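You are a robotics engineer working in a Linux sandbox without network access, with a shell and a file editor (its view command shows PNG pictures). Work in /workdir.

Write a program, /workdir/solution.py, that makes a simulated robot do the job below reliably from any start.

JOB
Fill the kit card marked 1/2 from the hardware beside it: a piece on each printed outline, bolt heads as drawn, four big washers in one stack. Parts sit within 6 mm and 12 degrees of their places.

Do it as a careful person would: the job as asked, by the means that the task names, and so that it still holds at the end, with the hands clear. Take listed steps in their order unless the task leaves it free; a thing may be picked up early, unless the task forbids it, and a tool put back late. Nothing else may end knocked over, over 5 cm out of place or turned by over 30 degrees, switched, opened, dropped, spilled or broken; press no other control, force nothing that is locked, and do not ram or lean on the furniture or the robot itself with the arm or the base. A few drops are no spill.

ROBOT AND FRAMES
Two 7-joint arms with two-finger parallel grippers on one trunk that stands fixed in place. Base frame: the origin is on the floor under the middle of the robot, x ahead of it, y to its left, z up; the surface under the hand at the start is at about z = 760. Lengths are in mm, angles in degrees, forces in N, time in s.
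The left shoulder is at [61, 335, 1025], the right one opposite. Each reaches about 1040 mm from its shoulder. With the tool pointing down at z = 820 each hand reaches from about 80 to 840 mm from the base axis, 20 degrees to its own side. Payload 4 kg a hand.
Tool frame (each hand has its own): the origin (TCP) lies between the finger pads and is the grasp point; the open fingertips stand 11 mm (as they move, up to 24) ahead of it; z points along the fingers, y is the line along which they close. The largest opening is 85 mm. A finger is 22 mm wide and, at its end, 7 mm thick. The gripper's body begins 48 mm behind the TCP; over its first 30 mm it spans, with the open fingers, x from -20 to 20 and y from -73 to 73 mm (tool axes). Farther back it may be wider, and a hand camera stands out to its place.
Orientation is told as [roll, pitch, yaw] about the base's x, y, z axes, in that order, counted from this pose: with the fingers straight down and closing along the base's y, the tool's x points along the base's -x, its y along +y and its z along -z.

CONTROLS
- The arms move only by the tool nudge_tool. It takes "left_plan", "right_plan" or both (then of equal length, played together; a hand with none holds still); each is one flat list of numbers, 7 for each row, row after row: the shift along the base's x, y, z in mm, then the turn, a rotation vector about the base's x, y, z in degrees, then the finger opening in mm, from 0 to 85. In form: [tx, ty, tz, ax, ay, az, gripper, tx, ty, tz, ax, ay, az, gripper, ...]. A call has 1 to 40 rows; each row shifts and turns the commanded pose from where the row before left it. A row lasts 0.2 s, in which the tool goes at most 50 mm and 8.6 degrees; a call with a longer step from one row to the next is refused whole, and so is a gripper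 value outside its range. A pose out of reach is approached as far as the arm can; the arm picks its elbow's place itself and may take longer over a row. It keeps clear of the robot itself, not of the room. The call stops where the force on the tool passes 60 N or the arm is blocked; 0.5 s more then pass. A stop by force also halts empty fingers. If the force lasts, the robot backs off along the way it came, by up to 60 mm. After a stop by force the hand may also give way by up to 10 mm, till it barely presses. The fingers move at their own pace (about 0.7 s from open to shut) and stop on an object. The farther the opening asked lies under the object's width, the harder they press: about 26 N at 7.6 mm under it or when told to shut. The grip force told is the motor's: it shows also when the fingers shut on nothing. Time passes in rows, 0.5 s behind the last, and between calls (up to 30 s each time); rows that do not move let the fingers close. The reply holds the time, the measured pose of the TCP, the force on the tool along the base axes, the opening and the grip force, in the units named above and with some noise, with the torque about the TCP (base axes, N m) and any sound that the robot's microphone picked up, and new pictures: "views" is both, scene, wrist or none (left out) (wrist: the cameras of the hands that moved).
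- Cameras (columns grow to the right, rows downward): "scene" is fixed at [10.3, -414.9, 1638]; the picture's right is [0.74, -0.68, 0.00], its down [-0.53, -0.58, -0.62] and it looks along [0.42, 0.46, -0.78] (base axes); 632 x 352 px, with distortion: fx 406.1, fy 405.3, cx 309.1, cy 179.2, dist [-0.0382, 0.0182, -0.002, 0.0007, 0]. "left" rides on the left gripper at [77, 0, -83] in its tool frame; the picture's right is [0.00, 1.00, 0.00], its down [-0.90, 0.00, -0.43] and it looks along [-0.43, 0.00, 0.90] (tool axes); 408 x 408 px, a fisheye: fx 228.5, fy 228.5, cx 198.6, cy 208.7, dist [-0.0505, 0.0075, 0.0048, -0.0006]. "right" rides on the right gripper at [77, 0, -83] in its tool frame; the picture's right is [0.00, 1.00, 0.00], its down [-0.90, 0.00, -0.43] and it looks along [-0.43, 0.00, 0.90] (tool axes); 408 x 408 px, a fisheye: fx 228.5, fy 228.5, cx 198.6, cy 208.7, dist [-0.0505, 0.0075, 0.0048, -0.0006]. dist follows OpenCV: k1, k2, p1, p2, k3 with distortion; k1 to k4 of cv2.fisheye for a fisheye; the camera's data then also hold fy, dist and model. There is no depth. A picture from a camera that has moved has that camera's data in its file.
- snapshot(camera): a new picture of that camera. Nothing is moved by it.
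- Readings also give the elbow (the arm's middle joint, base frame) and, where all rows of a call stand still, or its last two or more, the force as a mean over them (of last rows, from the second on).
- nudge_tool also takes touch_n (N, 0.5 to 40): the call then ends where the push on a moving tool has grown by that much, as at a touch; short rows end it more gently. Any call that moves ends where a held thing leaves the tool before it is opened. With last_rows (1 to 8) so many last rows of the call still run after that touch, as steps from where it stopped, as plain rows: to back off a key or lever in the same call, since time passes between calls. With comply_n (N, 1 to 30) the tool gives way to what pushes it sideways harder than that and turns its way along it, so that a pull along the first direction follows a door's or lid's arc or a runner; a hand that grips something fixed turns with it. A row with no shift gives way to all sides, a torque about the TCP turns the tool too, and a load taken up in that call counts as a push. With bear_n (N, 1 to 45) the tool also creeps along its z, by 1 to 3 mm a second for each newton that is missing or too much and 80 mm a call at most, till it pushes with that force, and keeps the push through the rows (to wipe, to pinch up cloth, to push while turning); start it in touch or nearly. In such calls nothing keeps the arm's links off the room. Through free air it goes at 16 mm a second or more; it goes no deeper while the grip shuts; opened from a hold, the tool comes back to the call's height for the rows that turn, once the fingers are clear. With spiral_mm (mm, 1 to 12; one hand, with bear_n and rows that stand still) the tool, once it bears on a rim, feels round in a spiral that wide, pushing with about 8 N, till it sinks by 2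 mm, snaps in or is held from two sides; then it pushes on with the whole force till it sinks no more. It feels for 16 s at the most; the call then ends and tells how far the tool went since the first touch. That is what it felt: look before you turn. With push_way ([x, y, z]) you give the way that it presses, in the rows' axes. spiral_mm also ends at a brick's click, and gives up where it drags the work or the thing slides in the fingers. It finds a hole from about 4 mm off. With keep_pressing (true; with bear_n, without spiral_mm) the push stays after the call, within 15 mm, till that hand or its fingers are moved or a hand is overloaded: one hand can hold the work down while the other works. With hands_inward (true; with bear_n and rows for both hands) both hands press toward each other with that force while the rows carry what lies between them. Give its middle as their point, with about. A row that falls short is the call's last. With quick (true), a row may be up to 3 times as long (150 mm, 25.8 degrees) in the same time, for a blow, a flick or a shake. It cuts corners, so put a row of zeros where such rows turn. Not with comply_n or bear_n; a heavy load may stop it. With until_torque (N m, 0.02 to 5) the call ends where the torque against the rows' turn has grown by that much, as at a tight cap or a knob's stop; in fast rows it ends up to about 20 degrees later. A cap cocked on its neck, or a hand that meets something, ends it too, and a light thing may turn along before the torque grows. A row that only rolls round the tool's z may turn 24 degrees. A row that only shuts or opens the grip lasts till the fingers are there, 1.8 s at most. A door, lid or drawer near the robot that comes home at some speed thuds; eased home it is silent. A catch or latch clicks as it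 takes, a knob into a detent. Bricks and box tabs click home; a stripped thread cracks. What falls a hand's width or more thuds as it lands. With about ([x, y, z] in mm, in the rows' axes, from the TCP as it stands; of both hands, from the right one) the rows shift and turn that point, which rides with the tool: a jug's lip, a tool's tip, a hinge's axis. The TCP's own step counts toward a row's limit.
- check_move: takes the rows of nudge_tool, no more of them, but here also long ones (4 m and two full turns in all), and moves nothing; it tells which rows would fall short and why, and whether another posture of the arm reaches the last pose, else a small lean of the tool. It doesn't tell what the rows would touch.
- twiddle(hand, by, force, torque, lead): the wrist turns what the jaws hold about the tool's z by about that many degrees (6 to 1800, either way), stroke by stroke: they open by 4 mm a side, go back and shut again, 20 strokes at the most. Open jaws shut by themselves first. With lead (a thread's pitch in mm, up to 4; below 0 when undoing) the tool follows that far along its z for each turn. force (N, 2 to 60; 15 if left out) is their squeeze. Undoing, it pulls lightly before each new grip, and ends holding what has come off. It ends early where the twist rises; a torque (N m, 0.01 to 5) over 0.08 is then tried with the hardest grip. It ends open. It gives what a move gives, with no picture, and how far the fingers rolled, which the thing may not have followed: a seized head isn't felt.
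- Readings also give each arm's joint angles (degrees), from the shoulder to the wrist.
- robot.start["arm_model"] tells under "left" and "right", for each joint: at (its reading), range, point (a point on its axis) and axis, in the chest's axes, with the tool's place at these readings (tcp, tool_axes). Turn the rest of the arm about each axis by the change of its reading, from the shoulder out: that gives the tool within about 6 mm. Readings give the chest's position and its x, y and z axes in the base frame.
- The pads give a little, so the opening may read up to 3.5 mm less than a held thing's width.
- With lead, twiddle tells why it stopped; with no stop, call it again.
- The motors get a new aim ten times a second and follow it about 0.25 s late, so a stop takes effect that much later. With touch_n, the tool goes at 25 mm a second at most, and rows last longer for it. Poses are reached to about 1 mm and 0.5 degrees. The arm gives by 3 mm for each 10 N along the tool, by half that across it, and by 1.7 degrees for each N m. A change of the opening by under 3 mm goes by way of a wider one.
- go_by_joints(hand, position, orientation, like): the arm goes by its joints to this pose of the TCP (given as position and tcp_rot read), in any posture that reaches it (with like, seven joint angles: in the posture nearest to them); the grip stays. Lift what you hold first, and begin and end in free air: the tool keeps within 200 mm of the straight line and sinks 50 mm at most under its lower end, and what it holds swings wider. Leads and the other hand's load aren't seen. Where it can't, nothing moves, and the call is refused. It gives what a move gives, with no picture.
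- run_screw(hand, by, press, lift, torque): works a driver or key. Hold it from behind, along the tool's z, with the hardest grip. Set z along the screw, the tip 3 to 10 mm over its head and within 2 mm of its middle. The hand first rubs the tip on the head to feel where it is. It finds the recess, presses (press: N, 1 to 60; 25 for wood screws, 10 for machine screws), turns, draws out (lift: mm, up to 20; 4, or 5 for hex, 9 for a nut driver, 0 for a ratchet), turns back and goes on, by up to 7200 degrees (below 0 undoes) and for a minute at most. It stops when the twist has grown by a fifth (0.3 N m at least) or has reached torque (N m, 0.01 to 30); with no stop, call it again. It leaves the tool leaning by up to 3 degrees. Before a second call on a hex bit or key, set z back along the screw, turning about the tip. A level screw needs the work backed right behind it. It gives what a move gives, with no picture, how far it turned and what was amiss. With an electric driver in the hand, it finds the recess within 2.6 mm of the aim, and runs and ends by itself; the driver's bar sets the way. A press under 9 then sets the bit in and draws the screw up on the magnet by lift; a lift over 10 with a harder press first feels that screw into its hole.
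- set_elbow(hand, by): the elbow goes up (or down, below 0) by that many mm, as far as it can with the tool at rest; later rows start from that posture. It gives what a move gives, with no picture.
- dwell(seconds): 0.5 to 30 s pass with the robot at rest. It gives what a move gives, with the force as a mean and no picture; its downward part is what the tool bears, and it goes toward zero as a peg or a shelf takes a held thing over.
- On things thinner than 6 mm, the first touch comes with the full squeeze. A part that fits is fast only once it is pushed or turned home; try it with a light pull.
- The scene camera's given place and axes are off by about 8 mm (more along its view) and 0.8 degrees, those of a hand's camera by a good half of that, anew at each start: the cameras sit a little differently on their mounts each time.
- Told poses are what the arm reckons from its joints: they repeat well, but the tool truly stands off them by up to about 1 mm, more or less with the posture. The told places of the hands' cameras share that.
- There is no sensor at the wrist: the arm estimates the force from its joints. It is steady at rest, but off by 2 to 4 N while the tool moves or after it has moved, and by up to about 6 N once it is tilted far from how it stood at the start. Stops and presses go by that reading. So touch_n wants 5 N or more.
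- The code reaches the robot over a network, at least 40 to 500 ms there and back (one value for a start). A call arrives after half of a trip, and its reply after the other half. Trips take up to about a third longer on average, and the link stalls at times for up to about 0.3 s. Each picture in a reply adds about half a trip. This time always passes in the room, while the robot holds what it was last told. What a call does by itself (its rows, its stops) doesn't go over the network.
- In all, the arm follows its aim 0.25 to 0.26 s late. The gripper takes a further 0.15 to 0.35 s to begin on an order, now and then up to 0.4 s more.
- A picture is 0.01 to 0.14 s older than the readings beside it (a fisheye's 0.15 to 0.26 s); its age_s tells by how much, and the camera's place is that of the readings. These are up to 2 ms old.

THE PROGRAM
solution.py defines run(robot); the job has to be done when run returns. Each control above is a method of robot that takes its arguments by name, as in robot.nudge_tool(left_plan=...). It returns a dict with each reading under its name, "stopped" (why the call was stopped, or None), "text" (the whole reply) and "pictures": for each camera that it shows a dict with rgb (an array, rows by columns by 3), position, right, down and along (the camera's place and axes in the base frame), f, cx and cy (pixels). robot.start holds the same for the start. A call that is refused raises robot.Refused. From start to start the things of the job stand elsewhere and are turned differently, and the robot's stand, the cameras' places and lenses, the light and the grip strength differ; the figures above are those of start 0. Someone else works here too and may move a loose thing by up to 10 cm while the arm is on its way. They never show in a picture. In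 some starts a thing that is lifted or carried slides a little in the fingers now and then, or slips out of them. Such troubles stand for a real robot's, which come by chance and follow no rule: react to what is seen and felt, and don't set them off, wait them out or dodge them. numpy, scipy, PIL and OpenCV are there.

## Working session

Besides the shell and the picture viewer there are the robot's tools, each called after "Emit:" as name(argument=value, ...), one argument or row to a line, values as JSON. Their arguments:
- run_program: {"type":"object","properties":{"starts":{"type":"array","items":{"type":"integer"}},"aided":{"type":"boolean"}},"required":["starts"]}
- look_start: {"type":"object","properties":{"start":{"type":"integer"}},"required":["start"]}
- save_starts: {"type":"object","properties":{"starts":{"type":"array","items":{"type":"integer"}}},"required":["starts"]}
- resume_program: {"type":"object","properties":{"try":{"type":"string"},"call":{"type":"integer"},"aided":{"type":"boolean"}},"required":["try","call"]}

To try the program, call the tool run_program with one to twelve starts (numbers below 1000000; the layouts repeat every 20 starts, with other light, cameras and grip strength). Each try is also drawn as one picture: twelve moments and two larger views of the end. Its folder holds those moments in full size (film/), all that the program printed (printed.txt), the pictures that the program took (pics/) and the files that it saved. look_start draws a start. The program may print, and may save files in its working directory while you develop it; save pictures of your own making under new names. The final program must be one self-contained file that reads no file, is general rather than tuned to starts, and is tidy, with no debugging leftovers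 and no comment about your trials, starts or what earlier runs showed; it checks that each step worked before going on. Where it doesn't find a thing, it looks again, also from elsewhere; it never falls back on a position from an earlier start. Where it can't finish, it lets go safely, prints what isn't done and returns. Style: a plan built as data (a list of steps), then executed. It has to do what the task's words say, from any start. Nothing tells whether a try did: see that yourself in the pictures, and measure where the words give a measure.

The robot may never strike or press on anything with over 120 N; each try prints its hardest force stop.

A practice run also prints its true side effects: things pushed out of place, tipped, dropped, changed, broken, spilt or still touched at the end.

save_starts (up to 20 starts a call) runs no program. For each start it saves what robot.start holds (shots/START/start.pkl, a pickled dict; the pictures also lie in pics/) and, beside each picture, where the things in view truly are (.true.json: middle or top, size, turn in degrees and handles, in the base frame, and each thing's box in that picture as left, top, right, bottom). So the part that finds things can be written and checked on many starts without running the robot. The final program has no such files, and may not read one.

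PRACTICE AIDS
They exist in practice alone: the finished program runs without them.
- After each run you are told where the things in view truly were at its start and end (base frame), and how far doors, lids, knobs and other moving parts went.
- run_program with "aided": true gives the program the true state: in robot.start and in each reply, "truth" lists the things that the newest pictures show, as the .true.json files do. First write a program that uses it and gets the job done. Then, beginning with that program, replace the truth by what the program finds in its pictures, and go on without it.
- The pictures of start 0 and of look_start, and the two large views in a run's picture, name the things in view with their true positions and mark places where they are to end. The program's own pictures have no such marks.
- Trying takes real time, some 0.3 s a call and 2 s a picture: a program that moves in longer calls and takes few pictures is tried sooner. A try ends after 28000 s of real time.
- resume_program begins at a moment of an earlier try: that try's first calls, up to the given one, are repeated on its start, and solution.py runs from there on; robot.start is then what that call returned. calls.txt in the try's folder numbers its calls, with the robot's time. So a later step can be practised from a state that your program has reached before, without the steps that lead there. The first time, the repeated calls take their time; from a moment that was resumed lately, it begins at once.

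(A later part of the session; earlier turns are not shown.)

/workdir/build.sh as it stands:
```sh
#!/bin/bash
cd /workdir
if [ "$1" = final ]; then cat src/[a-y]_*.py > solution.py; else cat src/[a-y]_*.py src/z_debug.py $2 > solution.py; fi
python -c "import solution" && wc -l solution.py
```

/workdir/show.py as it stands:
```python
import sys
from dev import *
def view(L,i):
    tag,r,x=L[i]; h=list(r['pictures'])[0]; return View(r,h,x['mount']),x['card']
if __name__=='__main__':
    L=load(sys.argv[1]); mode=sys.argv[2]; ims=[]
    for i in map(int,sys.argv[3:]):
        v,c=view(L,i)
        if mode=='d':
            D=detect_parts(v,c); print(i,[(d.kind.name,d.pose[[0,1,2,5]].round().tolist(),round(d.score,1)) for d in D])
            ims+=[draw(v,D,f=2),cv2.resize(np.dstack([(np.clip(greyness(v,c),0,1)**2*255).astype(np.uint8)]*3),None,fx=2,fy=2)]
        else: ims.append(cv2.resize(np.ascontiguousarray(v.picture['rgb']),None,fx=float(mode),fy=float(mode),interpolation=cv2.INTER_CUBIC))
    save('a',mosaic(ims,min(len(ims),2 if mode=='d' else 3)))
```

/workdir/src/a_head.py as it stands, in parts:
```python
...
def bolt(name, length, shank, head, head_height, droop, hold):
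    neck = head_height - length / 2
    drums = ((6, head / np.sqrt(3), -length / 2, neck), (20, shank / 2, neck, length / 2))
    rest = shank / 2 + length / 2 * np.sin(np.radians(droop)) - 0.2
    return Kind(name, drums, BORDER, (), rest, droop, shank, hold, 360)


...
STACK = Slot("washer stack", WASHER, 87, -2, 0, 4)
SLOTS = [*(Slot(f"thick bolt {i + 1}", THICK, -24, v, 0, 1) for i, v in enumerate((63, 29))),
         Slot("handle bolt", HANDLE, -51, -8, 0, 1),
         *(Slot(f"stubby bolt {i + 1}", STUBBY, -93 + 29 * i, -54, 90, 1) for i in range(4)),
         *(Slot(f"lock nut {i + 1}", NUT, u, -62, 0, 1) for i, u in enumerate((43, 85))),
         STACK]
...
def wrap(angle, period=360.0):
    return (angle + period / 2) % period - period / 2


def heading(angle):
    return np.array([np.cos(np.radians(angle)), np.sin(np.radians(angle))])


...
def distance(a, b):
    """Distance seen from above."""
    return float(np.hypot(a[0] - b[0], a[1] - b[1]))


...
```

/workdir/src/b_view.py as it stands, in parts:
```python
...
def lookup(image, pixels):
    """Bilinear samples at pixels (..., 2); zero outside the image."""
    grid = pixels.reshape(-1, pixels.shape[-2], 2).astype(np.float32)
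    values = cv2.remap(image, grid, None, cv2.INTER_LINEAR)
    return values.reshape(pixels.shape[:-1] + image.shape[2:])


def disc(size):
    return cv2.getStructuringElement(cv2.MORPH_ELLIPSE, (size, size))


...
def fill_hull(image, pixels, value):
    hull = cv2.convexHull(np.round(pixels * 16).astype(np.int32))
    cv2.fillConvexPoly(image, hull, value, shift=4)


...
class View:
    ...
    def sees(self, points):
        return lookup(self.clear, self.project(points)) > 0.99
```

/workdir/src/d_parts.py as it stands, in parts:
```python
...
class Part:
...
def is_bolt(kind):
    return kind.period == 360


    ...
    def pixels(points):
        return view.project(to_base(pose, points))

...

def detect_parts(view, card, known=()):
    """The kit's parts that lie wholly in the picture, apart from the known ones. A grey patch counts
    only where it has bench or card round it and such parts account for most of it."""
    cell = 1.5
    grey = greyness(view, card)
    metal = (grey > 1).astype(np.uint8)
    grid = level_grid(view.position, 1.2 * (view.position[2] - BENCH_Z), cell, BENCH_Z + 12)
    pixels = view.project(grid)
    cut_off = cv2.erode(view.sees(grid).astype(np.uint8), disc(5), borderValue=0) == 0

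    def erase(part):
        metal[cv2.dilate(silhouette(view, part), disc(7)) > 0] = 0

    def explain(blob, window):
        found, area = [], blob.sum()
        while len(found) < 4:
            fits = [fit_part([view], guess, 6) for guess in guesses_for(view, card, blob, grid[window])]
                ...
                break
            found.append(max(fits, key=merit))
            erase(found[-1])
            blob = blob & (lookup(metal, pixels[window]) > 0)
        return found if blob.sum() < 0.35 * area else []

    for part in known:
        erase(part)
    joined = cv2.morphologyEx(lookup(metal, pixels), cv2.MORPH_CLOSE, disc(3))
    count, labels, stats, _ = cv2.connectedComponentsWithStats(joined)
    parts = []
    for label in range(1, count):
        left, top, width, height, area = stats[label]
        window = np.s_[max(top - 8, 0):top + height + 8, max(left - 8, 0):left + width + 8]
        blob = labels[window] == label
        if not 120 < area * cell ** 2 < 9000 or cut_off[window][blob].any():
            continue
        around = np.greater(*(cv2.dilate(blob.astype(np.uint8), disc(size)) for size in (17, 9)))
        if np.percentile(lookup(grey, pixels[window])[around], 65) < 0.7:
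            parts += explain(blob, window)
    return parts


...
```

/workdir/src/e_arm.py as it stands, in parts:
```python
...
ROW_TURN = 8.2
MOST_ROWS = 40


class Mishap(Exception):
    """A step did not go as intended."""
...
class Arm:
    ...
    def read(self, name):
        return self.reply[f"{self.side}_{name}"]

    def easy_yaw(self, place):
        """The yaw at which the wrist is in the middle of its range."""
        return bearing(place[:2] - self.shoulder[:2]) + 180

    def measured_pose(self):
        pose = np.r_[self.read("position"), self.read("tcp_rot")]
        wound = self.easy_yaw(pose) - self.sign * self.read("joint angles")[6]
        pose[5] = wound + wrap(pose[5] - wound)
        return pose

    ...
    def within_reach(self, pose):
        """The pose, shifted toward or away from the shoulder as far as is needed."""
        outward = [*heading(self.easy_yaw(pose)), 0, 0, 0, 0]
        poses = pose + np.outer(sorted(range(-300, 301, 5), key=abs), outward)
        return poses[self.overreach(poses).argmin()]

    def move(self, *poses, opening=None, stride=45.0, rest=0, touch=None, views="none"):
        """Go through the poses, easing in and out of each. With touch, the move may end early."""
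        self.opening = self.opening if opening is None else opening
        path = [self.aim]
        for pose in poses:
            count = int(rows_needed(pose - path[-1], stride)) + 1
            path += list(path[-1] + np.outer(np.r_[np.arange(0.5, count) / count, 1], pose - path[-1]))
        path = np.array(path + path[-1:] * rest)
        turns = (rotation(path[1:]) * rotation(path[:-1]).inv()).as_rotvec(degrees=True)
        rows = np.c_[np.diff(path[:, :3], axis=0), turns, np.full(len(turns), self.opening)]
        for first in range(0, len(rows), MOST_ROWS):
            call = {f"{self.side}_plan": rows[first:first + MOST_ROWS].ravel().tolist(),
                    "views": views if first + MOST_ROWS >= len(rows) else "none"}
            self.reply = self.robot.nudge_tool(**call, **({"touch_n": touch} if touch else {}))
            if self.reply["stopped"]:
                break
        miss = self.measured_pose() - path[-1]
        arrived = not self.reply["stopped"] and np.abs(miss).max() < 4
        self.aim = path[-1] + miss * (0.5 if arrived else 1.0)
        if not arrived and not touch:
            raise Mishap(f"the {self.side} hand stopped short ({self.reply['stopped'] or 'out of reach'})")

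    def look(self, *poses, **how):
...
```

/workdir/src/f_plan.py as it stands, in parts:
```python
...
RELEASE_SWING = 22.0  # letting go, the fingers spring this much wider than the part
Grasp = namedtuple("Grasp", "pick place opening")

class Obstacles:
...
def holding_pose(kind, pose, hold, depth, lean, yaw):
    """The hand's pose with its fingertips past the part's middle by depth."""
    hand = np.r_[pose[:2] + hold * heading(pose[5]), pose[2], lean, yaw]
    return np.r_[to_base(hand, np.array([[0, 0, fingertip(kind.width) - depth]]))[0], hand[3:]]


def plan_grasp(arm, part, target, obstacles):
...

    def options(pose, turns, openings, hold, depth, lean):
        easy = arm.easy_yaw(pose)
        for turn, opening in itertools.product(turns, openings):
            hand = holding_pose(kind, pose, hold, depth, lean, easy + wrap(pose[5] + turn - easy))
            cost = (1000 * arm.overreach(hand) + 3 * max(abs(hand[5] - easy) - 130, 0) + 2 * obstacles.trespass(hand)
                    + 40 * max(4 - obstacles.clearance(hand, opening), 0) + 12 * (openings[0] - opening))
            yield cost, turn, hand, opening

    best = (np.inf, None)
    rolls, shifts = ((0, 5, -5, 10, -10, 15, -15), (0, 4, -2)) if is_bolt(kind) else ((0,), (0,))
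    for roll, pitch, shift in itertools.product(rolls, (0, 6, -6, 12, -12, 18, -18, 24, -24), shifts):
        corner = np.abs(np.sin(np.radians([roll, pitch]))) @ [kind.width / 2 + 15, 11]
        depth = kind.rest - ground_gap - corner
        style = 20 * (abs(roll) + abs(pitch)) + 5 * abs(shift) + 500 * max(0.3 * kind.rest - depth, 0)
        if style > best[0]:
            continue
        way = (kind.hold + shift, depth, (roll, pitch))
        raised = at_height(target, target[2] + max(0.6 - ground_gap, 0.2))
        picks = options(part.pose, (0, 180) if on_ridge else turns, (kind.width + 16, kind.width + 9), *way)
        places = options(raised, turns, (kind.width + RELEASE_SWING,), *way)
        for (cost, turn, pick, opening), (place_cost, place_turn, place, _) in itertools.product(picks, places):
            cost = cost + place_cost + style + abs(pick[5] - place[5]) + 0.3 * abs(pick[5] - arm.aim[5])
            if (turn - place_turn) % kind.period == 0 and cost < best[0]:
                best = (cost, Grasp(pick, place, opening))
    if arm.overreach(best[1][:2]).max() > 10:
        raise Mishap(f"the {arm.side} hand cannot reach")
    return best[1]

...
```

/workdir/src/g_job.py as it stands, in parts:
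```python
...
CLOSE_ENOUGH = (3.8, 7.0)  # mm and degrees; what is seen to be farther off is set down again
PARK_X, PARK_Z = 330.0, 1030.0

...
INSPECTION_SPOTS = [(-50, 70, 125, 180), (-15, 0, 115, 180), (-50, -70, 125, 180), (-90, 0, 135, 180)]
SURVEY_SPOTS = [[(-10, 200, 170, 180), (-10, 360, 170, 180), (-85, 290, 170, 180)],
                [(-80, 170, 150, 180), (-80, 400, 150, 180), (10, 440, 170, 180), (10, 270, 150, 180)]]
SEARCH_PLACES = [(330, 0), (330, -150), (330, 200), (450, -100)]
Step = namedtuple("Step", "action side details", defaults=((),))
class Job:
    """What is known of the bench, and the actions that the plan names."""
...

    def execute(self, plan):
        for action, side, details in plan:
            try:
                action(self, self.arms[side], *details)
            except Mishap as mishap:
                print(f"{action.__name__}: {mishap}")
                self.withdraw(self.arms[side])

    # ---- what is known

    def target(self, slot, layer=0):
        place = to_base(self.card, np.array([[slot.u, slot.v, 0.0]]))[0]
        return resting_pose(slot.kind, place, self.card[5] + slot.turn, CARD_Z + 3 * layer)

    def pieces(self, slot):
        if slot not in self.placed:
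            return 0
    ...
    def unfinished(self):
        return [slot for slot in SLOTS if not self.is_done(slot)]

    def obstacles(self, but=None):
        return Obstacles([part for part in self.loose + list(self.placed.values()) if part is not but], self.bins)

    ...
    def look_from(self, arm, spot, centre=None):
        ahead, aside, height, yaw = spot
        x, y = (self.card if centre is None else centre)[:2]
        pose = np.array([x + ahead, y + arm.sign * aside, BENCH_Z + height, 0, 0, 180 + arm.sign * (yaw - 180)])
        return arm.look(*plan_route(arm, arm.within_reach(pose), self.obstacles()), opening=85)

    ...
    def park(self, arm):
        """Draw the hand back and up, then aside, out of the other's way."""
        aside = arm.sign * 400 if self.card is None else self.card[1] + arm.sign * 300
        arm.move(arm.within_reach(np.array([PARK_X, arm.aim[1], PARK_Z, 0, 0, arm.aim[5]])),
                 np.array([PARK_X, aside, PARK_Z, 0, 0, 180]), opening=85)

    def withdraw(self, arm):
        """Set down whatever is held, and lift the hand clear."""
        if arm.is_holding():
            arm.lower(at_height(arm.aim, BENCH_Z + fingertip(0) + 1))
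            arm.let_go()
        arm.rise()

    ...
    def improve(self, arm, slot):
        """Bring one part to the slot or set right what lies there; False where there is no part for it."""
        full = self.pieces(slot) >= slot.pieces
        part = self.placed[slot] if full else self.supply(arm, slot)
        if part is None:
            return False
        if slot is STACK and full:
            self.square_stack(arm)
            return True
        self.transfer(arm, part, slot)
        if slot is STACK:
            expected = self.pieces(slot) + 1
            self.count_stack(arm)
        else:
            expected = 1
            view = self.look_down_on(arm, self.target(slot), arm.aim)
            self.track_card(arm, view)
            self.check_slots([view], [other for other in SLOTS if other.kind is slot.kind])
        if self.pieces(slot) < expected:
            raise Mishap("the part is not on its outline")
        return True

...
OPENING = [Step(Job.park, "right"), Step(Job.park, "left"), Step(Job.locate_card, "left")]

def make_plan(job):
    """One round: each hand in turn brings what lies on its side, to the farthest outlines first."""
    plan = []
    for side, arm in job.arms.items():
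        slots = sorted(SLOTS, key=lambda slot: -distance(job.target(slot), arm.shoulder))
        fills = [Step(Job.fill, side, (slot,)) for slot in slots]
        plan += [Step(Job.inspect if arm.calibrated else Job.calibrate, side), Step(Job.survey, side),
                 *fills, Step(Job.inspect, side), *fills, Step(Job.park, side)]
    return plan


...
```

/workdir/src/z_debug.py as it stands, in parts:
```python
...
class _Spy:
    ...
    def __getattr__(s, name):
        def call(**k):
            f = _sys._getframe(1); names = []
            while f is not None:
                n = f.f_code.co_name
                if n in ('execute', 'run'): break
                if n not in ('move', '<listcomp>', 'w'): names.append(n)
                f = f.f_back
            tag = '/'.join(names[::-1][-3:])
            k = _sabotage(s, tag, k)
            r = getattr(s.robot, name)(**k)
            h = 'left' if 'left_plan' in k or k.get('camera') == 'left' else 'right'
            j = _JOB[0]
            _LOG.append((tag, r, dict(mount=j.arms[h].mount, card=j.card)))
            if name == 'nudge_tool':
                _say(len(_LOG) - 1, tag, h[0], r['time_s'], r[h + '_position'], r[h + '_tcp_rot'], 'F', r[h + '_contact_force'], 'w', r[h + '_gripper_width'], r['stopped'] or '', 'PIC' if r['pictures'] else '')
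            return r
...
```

```bash
cd /workdir && python - <<'E'
def sub(p,*pairs):
    s=open(p).read()
    for a,b in zip(pairs[::2],pairs[1::2]):
        assert a in s,(p,a)
        s=s.replace(a,b)
    open(p,'w').write(s)
open('ed.py','w').write('''def sub(p,*pairs):
    p='/workdir/src/'+p+'.py'
    s=open(p).read()
    for a,b in zip(pairs[::2],pairs[1::2]):
        assert a in s,(p,a)
        s=s.replace(a,b)
    open(p,'w').write(s)
def between(p,a,b,new):
    p='/workdir/src/'+p+'.py'
    s=open(p).read(); i=s.index(a); j=s.index(b,i+1) if b else len(s)
    open(p,'w').write(s[:i]+new+s[j:])
''')
from ed import *
sub('a_head','''-length / 2, neck), (20, shank / 2, neck, length / 2))''','''0.6 - length / 2, neck),  # both ends are chamfered
             (20, shank / 2, neck, length / 2 - shank / 8))''')
sub('d_parts','''    joined = cv2.morphologyEx(lookup(metal, pixels), cv2.MORPH_CLOSE, disc(3))
''','''    joined = cv2.morphologyEx(lookup(metal, pixels) & bench, cv2.MORPH_CLOSE, disc(3))
''','''    cut_off = cv2''','''    bench = bench_area((lookup(grey, pixels) < 0.6) & view.sees(grid))
    cut_off = cv2''',
'''for size in (17, 9)))
        if np.percentile(lookup(grey, pixels[window])[around], 65) < 0.7:''','''for size in (17, 9)))
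        if np.percentile(lookup(grey, pixels[window])[around], 50) < 0.6:''',
'''def detect_parts(''','''def bench_area(ground):
    """The convex area that the largest patch of bare bench and card spans."""
    ground = cv2.morphologyEx(ground.astype(np.uint8), cv2.MORPH_OPEN, disc(5))
    patches, _ = cv2.findContours(ground, cv2.RETR_EXTERNAL, cv2.CHAIN_APPROX_SIMPLE)
    area = np.zeros_like(ground)
    if patches:
        fill_hull(area, max(patches, key=cv2.contourArea), 1)
    return cv2.erode(area, disc(3))


def detect_parts(''')
sub('e_arm','''        if not arrived and not touch:
            raise Mishap(f"the {self.side} hand stopped short ({self.reply['stopped'] or 'out of reach'})")
''','''        if not touch and (self.reply["stopped"] or exact and not arrived):
            raise Mishap(f"the {self.side} hand stopped short ({self.reply['stopped'] or 'out of reach'})")

    def is_twisted(self):
        """Whether the upper arm has rolled so far that a shoulder joint may soon meet its stop."""
        return abs(self.read("joint angles")[2]) > 80

    def untwist(self, pose):
        """Go to a pose in free air, with the elbow upright if that can be had."""
        try:
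            self.reply = self.robot.go_by_joints(hand=self.side, position=pose[:3].tolist(),
                                                 orientation=wrap(pose[3:]).tolist(), like=UPRIGHT_ELBOW)
            self.aim = self.measured_pose()
        except self.robot.Refused:
            self.move(pose, exact=False)
''','touch=None, views="none"):','touch=None, exact=True, views="none"):',
'''MOST_ROWS = 40
''','''MOST_ROWS = 40
UPRIGHT_ELBOW = [0, 10, 0, 105, 0, 65, 0]
''')
sub('f_plan','''    def options(pose, turns, openings, hold, depth, lean):
        easy = arm.easy_yaw(pose)
        for turn, opening in itertools.product(turns, openings):
            hand = holding_pose(kind, pose, hold, depth, lean, easy + wrap(pose[5] + turn - easy))
''','''    def options(pose, turns, openings, asides, hold, depth, lean):
        easy = arm.easy_yaw(pose)
        for turn, opening, aside in itertools.product(turns, openings, asides):
            hand = holding_pose(kind, pose, hold, depth, lean, easy + wrap(pose[5] + turn - easy))
            hand[:2] += aside * heading(hand[5] + 90)
''',''' + 12 * (openings[0] - opening))''','''
                    + 12 * (openings[0] - opening) + 20 * abs(aside))''',
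'kind.width + 9), *way)','kind.width + 9), (0,), *way)',
'RELEASE_SWING,), *way)','RELEASE_SWING,), asides, *way)',
'''    rolls, shifts = ((0, 5, -5, 10, -10, 15, -15), (0, 4, -2)) if is_bolt(kind) else ((0,), (0,))
''','''    rolls, shifts, asides = BOLT_CHOICES if is_bolt(kind) else ((0,), (0,), (0,))
''','''Grasp = namedtuple''','''BOLT_CHOICES = ((0, 5, -5, 10, -10, 15, -15),  # rolls of the hand about the bolt
                (0, 4, -2),  # shifts of the hold along it
                (0, 1.3, -1.3))  # shifts away from a neighbour at the set-down
Grasp = namedtuple''')
between('g_job','    def execute(','    # ---- what is known','''    def execute(self, plan):
        """Carry out the steps in order. Where one fails for good, its hand lets go and clears off."""
        for action, side, details in plan:
            try:
                action(self, self.arms[side], *details)
            except Mishap as mishap:
                print(f"{action.__name__}: {mishap}")
                self.withdraw(self.arms[side])
                self.park(self.arms[side])
                return

''')
between('g_job','        arm.move(arm.within_reach(np.array([PARK_X','    def withdraw','''        back = np.array([min(arm.aim[0], PARK_X), arm.aim[1], PARK_Z, 0, 0, arm.aim[5]])
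        arm.move(arm.within_reach(back), opening=85, exact=False)
        arm.untwist(np.array([PARK_X, aside, PARK_Z, 0, 0, 180]))

''')
sub('g_job','PARK_X, PARK_Z = 330.0','PARK_X, PARK_Z = 370.0',
'self.obstacles()), opening=85)','self.obstacles()), opening=85, exact=False)',
'(-85, 290, 170, 180)],','(-115, 285, 170, 60)],',
'[(-80, 170, 150, 180), (-80, 400, 150, 180), (10, 440, 170, 180), (10, 270, 150, 180)]',
'[(10, 270, 150, 180), (10, 440, 170, 180), (-105, 440, 150, 50), (-105, 230, 150, 50)]',
'''        if slot is STACK and full:
''','''        if arm.is_twisted():
            self.park(arm)
        if slot is STACK and full:
''')
between('g_job','def make_plan(',None,'''def make_plan(job, side):
    """A hand's turn: it brings what lies on its side, to the farthest outlines first."""
    arm = job.arms[side]
    slots = sorted(SLOTS, key=lambda slot: -distance(job.target(slot), arm.shoulder))
    fills = [Step(Job.fill, side, (slot,)) for slot in slots]
    return [Step(Job.inspect if arm.calibrated else Job.calibrate, side),
            Step(Job.survey, side),
            *fills,
            Step(Job.inspect, side),
            *fills,
            Step(Job.park, side)]


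def run(robot):
    job = Job(robot)
    job.execute(OPENING)
    for side in ("left", "right") * 3:
        if job.card is not None and job.unfinished():
            job.execute(make_plan(job, side))
    left = [slot.name for slot in job.unfinished()]
    print("Not done: " + ", ".join(left) if left else "The card is filled.")
''')
sub('z_debug',"k.get('camera') == 'left'","k.get('camera', k.get('hand')) == 'left'","if name == 'nudge_tool':","if name != 'snapshot':","'F', r[h + '_contact_force'],","'J', np.round(r[h + '_joint angles']).astype(int).tolist(), 'F', r[h + '_contact_force'],")
E
cat >> ev.py <<'E'
        for h in('left','right'):
            J=np.array([r[h+'_joint angles'] for _,r,_ in L[5:]]); print('   ',h[0],J.min(0).round().astype(int),J.max(0).round().astype(int),end='')
        print('  untwists',sum('untwist' in t for t,_,_ in L))
E
python show.py 010_start6 d 54 189 | cut -c1-600; python show.py 009_start0 d 54 | cut -c1-700; ./build.sh
```

```text
54 [('lock nut', [426.0, -288.0, 768.0, 0.0], 2.8), ('stubby bolt', [348.0, -246.0, 768.0, 324.0], 2.6), ('washer', [437.0, -221.0, 782.0, 0.0], 3.5), ('washer', [446.0, -171.0, 782.0, 0.0], 3.4), ('lock nut', [207.0, -151.0, 768.0, -16.0], 2.7), ('stubby bolt', [316.0, -137.0, 768.0, 17.0], 2.6), ('washer', [455.0, -123.0, 782.0, 0.0], 3.1), ('stubby bolt', [280.0, -82.0, 768.0, 355.0], 2.7), ('washer', [464.0, -74.0, 782.0, 0.0], 3.0), ('stubby bolt', [363.0, -68.0, 768.0, 29.0], 2.5)]
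189 [('lock nut', [207.0, -151.0, 768.0, 26.0], 2.8), ('lock nut', [294.0, 57.0, 771.0, -22.0], 2.3), ('stubby bolt', [298.0, 105.0, 771.0, 362.0], 2.4), ('handle bolt', [301.0, 137.0, 771.0, -9.0], 1.8), ('stubby bolt', [293.0, 163.0, 771.0, 0.0], 2.3), ('stubby bolt', [291.0, 192.0, 771.0, 360.0], 2.9)]
54 [('lock nut', [494.0, -389.0, 768.0, -24.0], 2.7), ('washer', [601.0, -336.0, 782.0, 0.0], 3.4), ('stubby bolt', [408.0, -305.0, 768.0, 2.0], 2.7), ('washer', [602.0, -286.0, 782.0, 0.0], 3.4), ('lock nut', [531.0, -242.0, 768.0, -6.0], 2.8), ('washer', [602.0, -237.0, 782.0, 0.0], 3.2), ('stubby bolt', [451.0, -230.0, 768.0, 10.0], 2.6), ('washer', [603.0, -187.0, 782.0, 0.0], 3.0), ('stubby bolt', [403.0, -187.0, 768.0, 349.0], 2.7), ('stubby bolt', [470.0, -170.0, 768.0, 27.0], 2.7)]
1262 solution.py
```

Emit:
run_program(
  starts=[1,6,7,8,9,10],
  aided=true,
)

```text
start 1: the program ran to its end; ended at 528 s after 185 calls; force stops 0; side effects: none; picture: runs/011_start1/film.png
truly, at the start (base frame, mm): pivot hardware card middle [427.0, -96.0, 761.0], turned 98.0 degrees; thick pivot bolt middle [435.0, 75.0, 770.0], turned 3.0 degrees; thick pivot bolt middle [399.0, 173.0, 770.0], turned 19.0 degrees; handle bolt middle [382.0, 296.0, 768.0], turned 171.0 degrees; stubby bolt middle [355.0, -287.0, 768.0], turned -11.0 degrees; stubby bolt middle [365.0, -339.0, 768.0], turned 17.0 degrees; stubby bolt middle [368.0, -392.0, 768.0], turned 16.0 degrees; stubby bolt middle [454.0, -327.0, 768.0], turned 13.0 degrees; big lock nut middle [484.0, -459.0, 768.0], turned -91.0 degrees; big lock nut middle [426.0, -379.0, 768.0], turned 19.0 degrees; big washer middle [545.0, -316.0, 781.0], turned -89.0 degrees; big washer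 middle [546.0, -366.0, 781.0], turned -89.0 degrees; big washer middle [547.0, -416.0, 781.0], turned -89.0 degrees; big washer middle [548.0, -466.0, 781.0], turned -89.0 degrees; battery fan vanes middle [739.0, 192.0, 1025.0], turned to 0.0 degrees (shut 0.0, open 180.0); small washer middle [615.0, -96.0, 765.0], turned 145.0 degrees
truly, at the end (base frame, mm): pivot hardware card middle [427.0, -96.0, 761.0], turned 98.0 degrees; thick pivot bolt middle [401.0, -124.0, 773.0], turned 98.0 degrees; thick pivot bolt middle [367.0, -130.0, 773.0], turned 99.0 degrees; handle bolt middle [441.0, -146.0, 770.0], turned 98.0 degrees; stubby bolt middle [483.0, -94.0, 770.0], turned -172.0 degrees; stubby bolt middle [490.0, -153.0, 770.0], turned -172.0 degrees; stubby bolt middle [494.0, -182.0, 770.0], turned -172.0 degrees; stubby bolt middle [486.0, -125.0, 770.0], turned -172.0 degrees; big lock nut middle [482.0, -45.0, 771.0], turned -82.0 degrees; big lock nut middle [476.0, -3.0, 771.0], turned 39.0 degrees; big washer middle [416.0, -10.0, 764.0], turned -82.0 degrees; big washer middle [416.0, -9.0, 767.0], turned -82.0 degrees; big washer middle [416.0, -9.0, 770.0], turned -82.0 degrees; big washer middle [416.0, -9.0, 773.0], turned -82.0 degrees; washer strip middle [546.0, -391.0, 770.0], turned -89.0 degrees; battery fan vanes middle [739.0, 192.0, 1025.0], turned to 0.0 degrees (shut 0.0, open 180.0)
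truly, parts that move: battery fan vanes turns from 0 (shut) to 180 (open) degrees: 0 at the start, 0 to 0 on the way, 0 at the end
The card is filled.
calls 186 pics 62

start 6: the program ran to its end; ended at 459 s after 185 calls; force stops 0; side effects: none; picture: runs/011_start6/film.png
truly, at the start (base frame, mm): pivot hardware card middle [352.0, 105.0, 761.0], turned -85.0 degrees; thick pivot bolt middle [335.0, 275.0, 770.0], turned 3.0 degrees; thick pivot bolt middle [330.0, 335.0, 770.0], turned -2.0 degrees; handle bolt middle [323.0, 504.0, 768.0], turned 168.0 degrees; stubby bolt middle [281.0, -83.0, 768.0], turned -8.0 degrees; stubby bolt middle [316.0, -137.0, 768.0], turned 17.0 degrees; stubby bolt middle [346.0, -246.0, 768.0], turned -34.0 degrees; stubby bolt middle [362.0, -68.0, 768.0], turned 29.0 degrees; big lock nut middle [426.0, -290.0, 768.0], turned -26.0 degrees; big lock nut middle [207.0, -152.0, 768.0], turned 147.0 degrees; big washer middle [465.0, -74.0, 781.0], turned -101.0 degrees; big washer middle [456.0, -123.0, 781.0], turned -101.0 degrees; big washer middle [447.0, -172.0, 781.0], turned -101.0 degrees; big washer middle [437.0, -221.0, 781.0], turned -101.0 degrees; battery fan vanes middle [638.0, 392.0, 1025.0], turned to 0.0 degrees (shut 0.0, open 180.0); reject bin middle [590.0, 225.0, 805.0], turned 90.0 degrees
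truly, at the end (base frame, mm): pivot hardware card middle [352.0, 105.0, 761.0], turned -85.0 degrees; thick pivot bolt middle [414.0, 134.0, 773.0], turned -85.0 degrees; thick pivot bolt middle [379.0, 132.0, 773.0], turned -85.0 degrees; handle bolt middle [340.0, 155.0, 770.0], turned -85.0 degrees; stubby bolt middle [293.0, 162.0, 770.0], turned 5.0 degrees; stubby bolt middle [295.0, 134.0, 770.0], turned 5.0 degrees; stubby bolt middle [298.0, 104.0, 770.0], turned 4.0 degrees; stubby bolt middle [291.0, 193.0, 770.0], turned 5.0 degrees; big lock nut middle [297.0, 15.0, 771.0], turned -26.0 degrees; big lock nut middle [294.0, 56.0, 771.0], turned 155.0 degrees; big washer middle [357.0, 18.0, 764.0], turned -115.0 degrees; big washer middle [357.0, 18.0, 767.0], turned -115.0 degrees; big washer middle [357.0, 18.0, 770.0], turned -115.0 degrees; big washer middle [357.0, 18.0, 773.0], turned -113.0 degrees; battery fan vanes middle [638.0, 392.0, 1025.0], turned to 0.0 degrees (shut 0.0, open 180.0); washer strip middle [451.0, -148.0, 770.0], turned -101.0 degrees
truly, parts that move: battery fan vanes turns from 0 (shut) to 180 (open) degrees: 0 at the start, 0 to 0 on the way, 0 at the end
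The card is filled.
calls 186 pics 62

start 7: the program ran to its end; ended at 471 s after 185 calls; force stops 0; side effects: none; picture: runs/011_start7/film.png
truly, at the start (base frame, mm): pivot hardware card middle [444.0, 37.0, 761.0], turned -100.0 degrees; thick pivot bolt middle [435.0, 225.0, 770.0], turned 3.0 degrees; thick pivot bolt middle [430.0, 285.0, 770.0], turned -2.0 degrees; handle bolt middle [453.0, 400.0, 768.0], turned -112.0 degrees; stubby bolt middle [367.0, -135.0, 768.0], turned -11.0 degrees; stubby bolt middle [452.0, -234.0, 768.0], turned -2.0 degrees; stubby bolt middle [354.0, -196.0, 768.0], turned -27.0 degrees; stubby bolt middle [470.0, -167.0, 768.0], turned 21.0 degrees; big lock nut middle [492.0, -337.0, 768.0], turned -67.0 degrees; big lock nut middle [435.0, -281.0, 768.0], turned 61.0 degrees; big washer middle [556.0, -160.0, 781.0], turned -90.0 degrees; big washer middle [555.0, -210.0, 781.0], turned -90.0 degrees; big washer middle [555.0, -260.0, 781.0], turned -90.0 degrees; big washer middle [555.0, -310.0, 781.0], turned -90.0 degrees; washer strip middle [555.0, -235.0, 770.0], turned -90.0 degrees; reject bin middle [690.0, 175.0, 805.0], turned 90.0 degrees
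truly, at the end (base frame, mm): pivot hardware card middle [444.0, 37.0, 761.0], turned -100.0 degrees; thick pivot bolt middle [512.0, 48.0, 773.0], turned -100.0 degrees; thick pivot bolt middle [476.0, 56.0, 773.0], turned -99.0 degrees; handle bolt middle [444.0, 88.0, 770.0], turned -100.0 degrees; stubby bolt middle [406.0, 137.0, 770.0], turned -10.0 degrees; stubby bolt middle [392.0, 51.0, 770.0], turned -10.0 degrees; stubby bolt middle [397.0, 82.0, 770.0], turned -12.0 degrees; stubby bolt middle [401.0, 107.0, 770.0], turned -9.0 degrees; big lock nut middle [369.0, -37.0, 771.0], turned -40.0 degrees; big lock nut middle [376.0, 5.0, 771.0], turned 80.0 degrees; big washer middle [427.0, -49.0, 764.0], turned -100.0 degrees; big washer middle [427.0, -50.0, 767.0], turned -100.0 degrees; big washer middle [427.0, -50.0, 770.0], turned -100.0 degrees; big washer middle [427.0, -50.0, 773.0], turned -104.0 degrees; washer strip middle [555.0, -235.0, 770.0], turned -90.0 degrees; battery fan vanes middle [738.0, 342.0, 1025.0], turned to 0.0 degrees (shut 0.0, open 180.0)
truly, parts that move: battery fan vanes turns from 0 (shut) to 180 (open) degrees: 0 at the start, 0 to 0 on the way, 0 at the end; battery fan speed dial turns from 0 (shut) to 120 (open) degrees: 0 at the start, 0 to 0 on the way, 0 at the end
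The card is filled.
calls 186 pics 62

start 8: the program ran to its end; ended at 523 s after 190 calls; force stops 0; side effects: none; picture: runs/011_start8/film.png
truly, at the start (base frame, mm): pivot hardware card middle [340.0, 9.0, 761.0], turned -94.0 degrees; thick pivot bolt middle [335.0, 175.0, 770.0], turned 3.0 degrees; thick pivot bolt middle [330.0, 235.0, 770.0], turned -2.0 degrees; handle bolt middle [301.0, 347.0, 768.0], turned 40.0 degrees; stubby bolt middle [284.0, -175.0, 768.0], turned 11.0 degrees; stubby bolt middle [242.0, -242.0, 768.0], turned 14.0 degrees; stubby bolt middle [379.0, -336.0, 768.0], turned 25.0 degrees; stubby bolt middle [357.0, -200.0, 768.0], turned 0.0 degrees; big lock nut middle [433.0, -424.0, 768.0], turned -148.0 degrees; big lock nut middle [367.0, -259.0, 768.0], turned -62.0 degrees; big washer middle [454.0, -192.0, 781.0], turned -93.0 degrees; big washer middle [452.0, -242.0, 781.0], turned -93.0 degrees; big washer middle [450.0, -292.0, 781.0], turned -93.0 degrees; big washer middle [448.0, -342.0, 781.0], turned -93.0 degrees; battery fan vanes middle [639.0, 292.0, 1025.0], turned to 0.0 degrees (shut 0.0, open 180.0); washer strip middle [451.0, -267.0, 770.0], turned -93.0 degrees
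truly, at the end (base frame, mm): pivot hardware card middle [340.0, 9.0, 761.0], turned -94.0 degrees; thick pivot bolt middle [407.0, 30.0, 773.0], turned -94.0 degrees; thick pivot bolt middle [371.0, 31.0, 773.0], turned -94.0 degrees; handle bolt middle [337.0, 62.0, 770.0], turned -94.0 degrees; stubby bolt middle [293.0, 105.0, 770.0], turned -4.0 degrees; stubby bolt middle [290.0, 48.0, 770.0], turned -5.0 degrees; stubby bolt middle [287.0, 17.0, 770.0], turned -4.0 degrees; stubby bolt middle [291.0, 75.0, 770.0], turned -4.0 degrees; big lock nut middle [273.0, -73.0, 771.0], turned -154.0 degrees; big lock nut middle [276.0, -30.0, 771.0], turned -34.0 degrees; big washer middle [333.0, -78.0, 764.0], turned -94.0 degrees; big washer middle [333.0, -78.0, 767.0], turned -94.0 degrees; big washer middle [333.0, -78.0, 770.0], turned -94.0 degrees; big washer middle [333.0, -78.0, 773.0], turned -94.0 degrees; battery fan vanes middle [639.0, 292.0, 1025.0], turned to 0.0 degrees (shut 0.0, open 180.0); washer strip middle [451.0, -267.0, 770.0], turned -93.0 degrees
truly, parts that move: battery fan vanes turns from 0 (shut) to 180 (open) degrees: 0 at the start, 0 to 0 on the way, 0 at the end
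The card is filled.
calls 191 pics 67

start 9: the program ran to its end; ended at 546 s after 185 calls; force stops 0; side effects: none; picture: runs/011_start9/film.png
truly, at the start (base frame, mm): pivot hardware card middle [336.0, -5.0, 761.0], turned -88.0 degrees; thick pivot bolt middle [341.0, 167.0, 770.0], turned 3.0 degrees; thick pivot bolt middle [330.0, 235.0, 770.0], turned -2.0 degrees; handle bolt middle [365.0, 340.0, 768.0], turned 100.0 degrees; stubby bolt middle [269.0, -170.0, 768.0], turned 1.0 degrees; stubby bolt middle [345.0, -240.0, 768.0], turned -17.0 degrees; stubby bolt middle [248.0, -268.0, 768.0], turned 8.0 degrees; stubby bolt middle [357.0, -187.0, 768.0], turned 8.0 degrees; big lock nut middle [261.0, -363.0, 768.0], turned -178.0 degrees; big lock nut middle [468.0, -436.0, 768.0], turned -103.0 degrees; big washer middle [458.0, -217.0, 781.0], turned -96.0 degrees; big washer middle [452.0, -267.0, 781.0], turned -96.0 degrees; big washer middle [447.0, -317.0, 781.0], turned -96.0 degrees; big washer middle [441.0, -366.0, 781.0], turned -96.0 degrees; washer strip middle [450.0, -292.0, 770.0], turned -96.0 degrees; battery fan vanes middle [639.0, 292.0, 1025.0], turned to 0.0 degrees (shut 0.0, open 180.0)
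truly, at the end (base frame, mm): pivot hardware card middle [336.0, -5.0, 761.0], turned -88.0 degrees; thick pivot bolt middle [398.0, 20.0, 773.0], turned -88.0 degrees; thick pivot bolt middle [363.0, 19.0, 773.0], turned -88.0 degrees; handle bolt middle [326.0, 44.0, 770.0], turned -88.0 degrees; stubby bolt middle [279.0, 86.0, 770.0], turned 2.0 degrees; stubby bolt middle [281.0, 27.0, 770.0], turned 2.0 degrees; stubby bolt middle [282.0, -3.0, 770.0], turned 2.0 degrees; stubby bolt middle [280.0, 55.0, 770.0], turned 2.0 degrees; big lock nut middle [276.0, -49.0, 771.0], turned 152.0 degrees; big lock nut middle [277.0, -92.0, 771.0], turned -88.0 degrees; big washer middle [337.0, -92.0, 764.0], turned -88.0 degrees; big washer middle [337.0, -92.0, 767.0], turned -88.0 degrees; big washer middle [337.0, -92.0, 773.0], turned -89.0 degrees; battery fan vanes middle [639.0, 292.0, 1025.0], turned to 0.0 degrees (shut 0.0, open 180.0); washer strip middle [450.0, -292.0, 770.0], turned -96.0 degrees; battery fan middle [612.0, 324.0, 959.0], turned 40.0 degrees
truly, parts that move: battery fan vanes turns from 0 (shut) to 180 (open) degrees: 0 at the start, 0 to 0 on the way, 0 at the end
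The card is filled.
calls 186 pics 62

start 10: the program ran to its end; ended at 513 s after 185 calls; force stops 0; side effects: none; picture: runs/011_start10/film.png
truly, at the start (base frame, mm): pivot hardware card middle [506.0, 4.0, 761.0], turned -96.0 degrees; thick pivot bolt middle [485.0, 175.0, 770.0], turned 3.0 degrees; thick pivot bolt middle [544.0, 293.0, 770.0], turned -89.0 degrees; handle bolt middle [443.0, 229.0, 768.0], turned 175.0 degrees; stubby bolt middle [432.0, -173.0, 768.0], turned -4.0 degrees; stubby bolt middle [416.0, -243.0, 768.0], turned 3.0 degrees; stubby bolt middle [479.0, -311.0, 768.0], turned 24.0 degrees; stubby bolt middle [498.0, -197.0, 768.0], turned 1.0 degrees; big lock nut middle [499.0, -436.0, 768.0], turned -34.0 degrees; big lock nut middle [498.0, -259.0, 768.0], turned -125.0 degrees; big washer middle [599.0, -202.0, 781.0], turned -85.0 degrees; big washer middle [603.0, -251.0, 781.0], turned -85.0 degrees; big washer middle [607.0, -301.0, 781.0], turned -85.0 degrees; big washer middle [612.0, -351.0, 781.0], turned -85.0 degrees; washer strip middle [605.0, -276.0, 770.0], turned -85.0 degrees; reject bin middle [740.0, 125.0, 805.0], turned 90.0 degrees
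truly, at the end (base frame, mm): pivot hardware card middle [506.0, 4.0, 761.0], turned -96.0 degrees; thick pivot bolt middle [569.0, 22.0, 773.0], turned -95.0 degrees; thick pivot bolt middle [535.0, 25.0, 773.0], turned -96.0 degrees; handle bolt middle [502.0, 55.0, 770.0], turned -96.0 degrees; stubby bolt middle [462.0, 102.0, 770.0], turned -6.0 degrees; stubby bolt middle [456.0, 43.0, 770.0], turned -6.0 degrees; stubby bolt middle [452.0, 14.0, 770.0], turned -6.0 degrees; stubby bolt middle [460.0, 74.0, 770.0], turned -8.0 degrees; big lock nut middle [435.0, -74.0, 771.0], turned -36.0 degrees; big lock nut middle [439.0, -32.0, 771.0], turned -157.0 degrees; big washer middle [495.0, -82.0, 764.0], turned -96.0 degrees; big washer middle [495.0, -82.0, 767.0], turned -96.0 degrees; big washer middle [495.0, -82.0, 770.0], turned -96.0 degrees; big washer middle [495.0, -82.0, 773.0], turned -96.0 degrees; washer strip middle [605.0, -276.0, 770.0], turned -85.0 degrees; battery fan vanes middle [789.0, 292.0, 1025.0], turned to 0.0 degrees (shut 0.0, open 180.0)
truly, parts that move: battery fan vanes turns from 0 (shut) to 180 (open) degrees: 0 at the start, 0 to 0 on the way, 0 at the end; battery fan speed dial turns from 0 (shut) to 120 (open) degrees: 0 at the start, 0 to 0 on the way, 0 at the end
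The card is filled.
calls 186 pics 62
```

```bash
cd /workdir && python ev.py 011 | cut -c1-330; grep -h calibrate_mount runs/011*/out.txt | cut -c1-130
```

```text
011_start1 True th 1.7/1 th 0.7/0 ha 1.2/0 st 1.5/0 st 1.3/0 st 2.0/0 st 1.7/0 lo 0.5/0 lo 0.6/1 wa 1.0 wa 1.0 wa 1.0 wa 1.0 []
    probes [788.9, 791.8, 794.8, 797.7, 797.5]
    l [ -14    5  -53   60   -7   22 -125] [ 56  58   8 133  49  80 113]    r [ -31    2  -43   85  -17   19 -108] [ 54  47  18 136  40  71 143]  untwists 4
011_start10 True th 2.3/1 th 2.4/0 ha 1.5/0 st 0.1/0 st 1.2/-2 st 1.5/0 st 1.9/0 lo 0.9/-1 lo 0.5/0 wa 0.3 wa 0.3 wa 0.3 wa 0.3 []
    probes [789.3, 792.1, 795.1, 797.8, 797.7]
    l [ -24    2  -37   68  -16   30 -111] [ 46  54  17 121  32  75 100]    r [ -37    2  -47   66  -23   26 -114] [ 50  53  26 126  30  76  96]  untwists 4
011_start6 True th 1.4/0 th 0.6/0 ha 0.4/0 st 0.9/0 st 2.1/0 st 1.2/0 st 2.3/-1 lo 0.8/0 lo 0.6/-1 wa 0.6 wa 0.6 wa 0.6 wa 0.6 []
    probes [789.9, 792.6, 795.6, 798.5, 798.5]
    l [ -60   -7  -41  106  -14   14 -125] [ 50  39  14 141  36  70 139]    r [ -22    0  -43   70   -9   17 -140] [ 66  51   9 142  35  77  80]  untwists 4
011_start7 True th 2.5/0 th 0.8/1 ha 1.2/0 st 1.4/0 st 2.6/1 st 1.2/-2 st 1.3/0 lo 0.7/0 lo 1.3/0 wa 0.7 wa 1.7 wa 1.7 wa 1.7 []
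    probes [789.8, 792.4, 795.3, 798.1, 798.3]
    l [ -44    2  -42   85   -7   27 -114] [ 46  50  10 126  39  73 115]    r [ -15    3  -40   64  -16   22 -120] [ 65  57  17 130  37  77 114]  untwists 4
011_start8 True th 2.9/0 th 0.4/0 ha 2.1/0 st 0.7/0 st 1.7/0 st 1.5/-1 st 1.8/0 lo 1.0/0 lo 1.7/0 wa 1.1 wa 1.1 wa 1.1 wa 1.1 []
    probes [789.5, 792.6, 795.3, 798.3, 798.4]
    l [ -17  -10  -52   95   -3   11 -129] [ 56  46   5 143  46  72 114]    r [ -23   -9  -29   91  -22   15 -125] [ 79  43  24 144  21  72 115]  untwists 4
011_start9 True th 1.2/0 th 1.5/0 ha 1.7/0 st 0.2/0 st 2.1/0 st 1.1/0 st 2.1/0 lo 1.2/0 lo 0.1/0 wa 0.0 wa 0.0 wa 0.0 wa 0.0 []
    probes [789.9, 792.9, 795.5, 798.7, 798.4]
    l [ -45  -10  -41   90  -14   16 -133] [ 63  44  17 140  37  72 105]    r [ -69  -11  -57   92   -7   10 -125] [ 63  42  14 144  34  72 121]  untwists 4
     calibrate_mount ([1.4, 0.3, 2.7, -0.4, -0.1, 0.5], [426.6, -96.7, 763.0, 0.0, 0.0, 98.3], 0.38) 0.3s
     calibrate_mount ([3.3, -3.2, 5.2, -0.1, -0.4, -0.3], [426.1, -97.2, 763.0, 0.0, 0.0, 98.0], 0.39) 0.2s
     calibrate_mount ([3.2, -1.7, -0.6, -0.4, -0.0, -0.1], [505.9, 4.8, 763.0, 0.0, 0.0, 264.4], 0.40) 0.2s
     calibrate_mount ([1.9, 6.9, 2.6, -0.2, 0.4, -0.3], [505.0, 4.3, 763.0, 0.0, 0.0, 264.3], 0.41) 0.2s
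     calibrate_mount ([1.4, -0.6, -0.2, 0.4, -0.0, 0.2], [352.6, 105.4, 763.0, 0.0, 0.0, 274.6], 0.39) 0.2s
     calibrate_mount ([-3.9, -0.5, -6.7, 0.1, 0.1, 0.3], [351.6, 105.0, 763.0, 0.0, 0.0, 274.6], 0.42) 0.3s
     calibrate_mount ([-0.7, 1.1, -3.9, 0.1, 0.2, -0.5], [443.6, 35.8, 763.0, 0.0, 0.0, 260.2], 0.41) 0.2s
     calibrate_mount ([0.3, -0.9, 3.1, 0.4, -0.0, -0.3], [444.1, 36.8, 763.0, 0.0, 0.0, 260.2], 0.25) 0.3s
     calibrate_mount ([2.7, -5.4, -13.3, 0.2, -0.2, 0.1], [341.4, 9.2, 763.0, 0.0, 0.0, 265.8], 0.40) 0.2s
     calibrate_mount ([-2.1, 3.6, -14.6, 0.2, -0.0, -0.7], [341.2, 9.4, 763.0, 0.0, 0.0, 265.9], 0.41) 0.2s
     calibrate_mount ([3.2, 5.1, -0.1, 0.4, 0.2, 0.1], [335.6, -6.1, 763.0, 0.0, 0.0, 271.6], 0.40) 0.3s
     calibrate_mount ([-1.6, 0.0, 7.1, -0.2, 0.2, 0.3], [336.7, -3.9, 763.0, 0.0, 0.0, 271.9], 0.41) 0.3s
```

```bash
cd /workdir && grep -A3 "calibrate/\|locate_card" runs/011_start8/out.txt | grep -v "detect\|survey" | cut -c1-100 | head -48
```

```text
5 locate_card/look_from/look l 22.8 [325.5, 12.2, 909.6] [0.0, -0.1, 179.7] J [37, 24, -17, 104, 9, 
     fit_card ([340.1, 12.0, 754.9, 0.0, 0.0, 86.0], 0.11) 0.1s
     fit_card ([330.0, 11.3, 753.4, 0.0, 0.0, 266.0], 0.68) 0.1s
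6 calibrate/look_from/look l 25.3 [300.1, 10.6, 910.2] [0.0, -0.1, 179.7] J [40, 23, -18, 107, 8, 52
     fit_card ([329.7, 11.0, 753.3, 0.0, 0.0, 266.0], 0.81) 0.0s
7 calibrate/look_from/look l 29.1 [319.4, -4.3, 855.4] [0.2, 0.0, -100.1] J [56, 29, 5, 107, -3, 44,
     fit_card ([337.6, 3.8, 754.0, 0.0, 0.0, 265.9], 0.02) 0.0s
     fit_card ([329.4, -0.4, 754.5, 0.0, 0.0, 87.5], 0.20) 0.1s
     fit_card ([337.2, -1.6, 753.7, 0.0, 0.0, 265.9], 0.81) 0.1s
8 calibrate/look_from/look l 33.3 [298.1, 73.6, 879.9] [0.1, 0.1, -179.9] J [33, 20, -18, 118, 9, 42
     fit_card ([329.7, 2.8, 753.3, 0.0, 0.0, 266.1], 0.27) 0.0s
     fit_card ([322.5, 12.9, 753.9, 0.0, 0.0, 87.3], 0.16) 0.0s
     fit_card ([330.3, 11.4, 753.2, 0.0, 0.0, 266.0], 0.90) 0.0s
9 calibrate/look_from/look l 37.4 [320.8, 26.2, 855.2] [0.0, -0.3, 100.2] J [24, 32, -36, 110, 26, 4
     fit_card ([340.7, 6.9, 753.8, 0.0, 0.0, 265.9], 0.11) 0.1s
     fit_card ([342.3, 23.3, 752.1, 0.0, 0.0, 93.4], 0.08) 0.1s
     fit_card ([341.8, 20.9, 753.7, 0.0, 0.0, 266.0], 0.85) 0.1s
10 calibrate/look_from/look l 41.8 [301.8, -53.3, 929.5] [0.0, 0.1, -179.8] J [46, 28, -18, 95, 10, 
     fit_card ([336.2, 10.8, 774.2, 0.0, 0.0, 265.8], 0.20) 0.1s
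     fit_card ([337.2, 1.8, 767.8, 0.0, 0.0, 85.8], 0.03) 0.1s
     fit_card ([329.8, 11.1, 753.0, 0.0, 0.0, 265.9], 0.61) 0.1s
11 calibrate/look_from/look l 44.4 [299.7, 10.9, 910.8] [0.0, 0.1, -179.8] J [40, 23, -18, 107, 9, 5
     fit_card ([330.1, 11.1, 753.4, 0.0, 0.0, 265.9], 0.83) 0.1s
12 calibrate/look_from/look l 48.3 [319.6, -3.8, 855.0] [-0.2, 0.1, -100.4] J [55, 29, 4, 107, -3, 4
     fit_card ([337.7, 3.1, 753.7, 0.0, 0.0, 265.9], 0.01) 0.1s
     fit_card ([338.0, -1.3, 753.9, 0.0, 0.0, 86.1], 0.16) 0.1s
     fit_card ([337.3, -1.6, 753.6, 0.0, 0.0, 265.9], 0.82) 0.1s
13 calibrate/look_from/look l 52.6 [296.9, 73.7, 879.7] [0.0, 0.0, -179.9] J [33, 20, -18, 118, 9, 4
     fit_card ([329.8, 2.5, 753.6, 0.0, 0.0, 266.0], 0.21) 0.1s
     fit_card ([341.6, 11.6, 751.0, 0.0, 0.0, 86.9], 0.14) 0.1s
     fit_card ([330.4, 11.2, 753.6, 0.0, 0.0, 266.0], 0.91) 0.1s
14 calibrate/look_from/look l 56.9 [320.6, 26.4, 854.7] [0.0, -0.2, 100.2] J [23, 33, -38, 110, 27, 
     fit_card ([340.4, 6.7, 753.6, 0.0, 0.0, 266.0], 0.11) 0.1s
     fit_card ([341.9, 21.5, 753.5, 0.0, 0.0, 86.2], 0.13) 0.1s
     fit_card ([341.4, 20.7, 753.5, 0.0, 0.0, 266.0], 0.86) 0.1s
--
54 calibrate/look_from/look r 182.1 [311.1, 8.8, 910.0] [-0.2, 0.3, -180.0] J [46, 24, -10, 103, 6, 
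     fit_card ([337.9, 6.8, 748.8, 0.0, 0.0, 265.2], 0.66) 0.1s
55 calibrate/look_from/look r 185.9 [327.7, 21.2, 854.7] [0.3, 0.1, 100.2] J [60, 31, 11, 103, -8, 4
     fit_card ([337.8, 12.3, 771.5, 0.0, 0.0, 264.8], 0.33) 0.1s
     fit_card ([343.8, 16.9, 759.0, 0.0, 0.0, 85.3], 0.10) 0.1s
     fit_card ([338.2, 12.3, 748.9, 0.0, 0.0, 265.2], 0.64) 0.1s
56 calibrate/look_from/look r 190.1 [298.0, -62.2, 880.4] [-0.2, 0.3, -179.7] J [40, 20, -10, 117, 5
     fit_card ([338.5, 6.4, 748.4, 0.0, 0.0, 265.2], 0.66) 0.1s
57 calibrate/look_from/look r 193.8 [327.9, -8.1, 855.0] [0.0, -0.3, -100.2] J [30, 32, -29, 107, 21
     fit_card ([340.2, -0.1, 771.2, 0.0, 0.0, 265.4], 0.33) 0.1s
     fit_card ([351.1, 3.6, 756.5, 0.0, 0.0, 86.6], 0.11) 0.1s
     fit_card ([340.2, -0.2, 771.5, 0.0, 0.0, 265.4], 0.33) 0.1s
```

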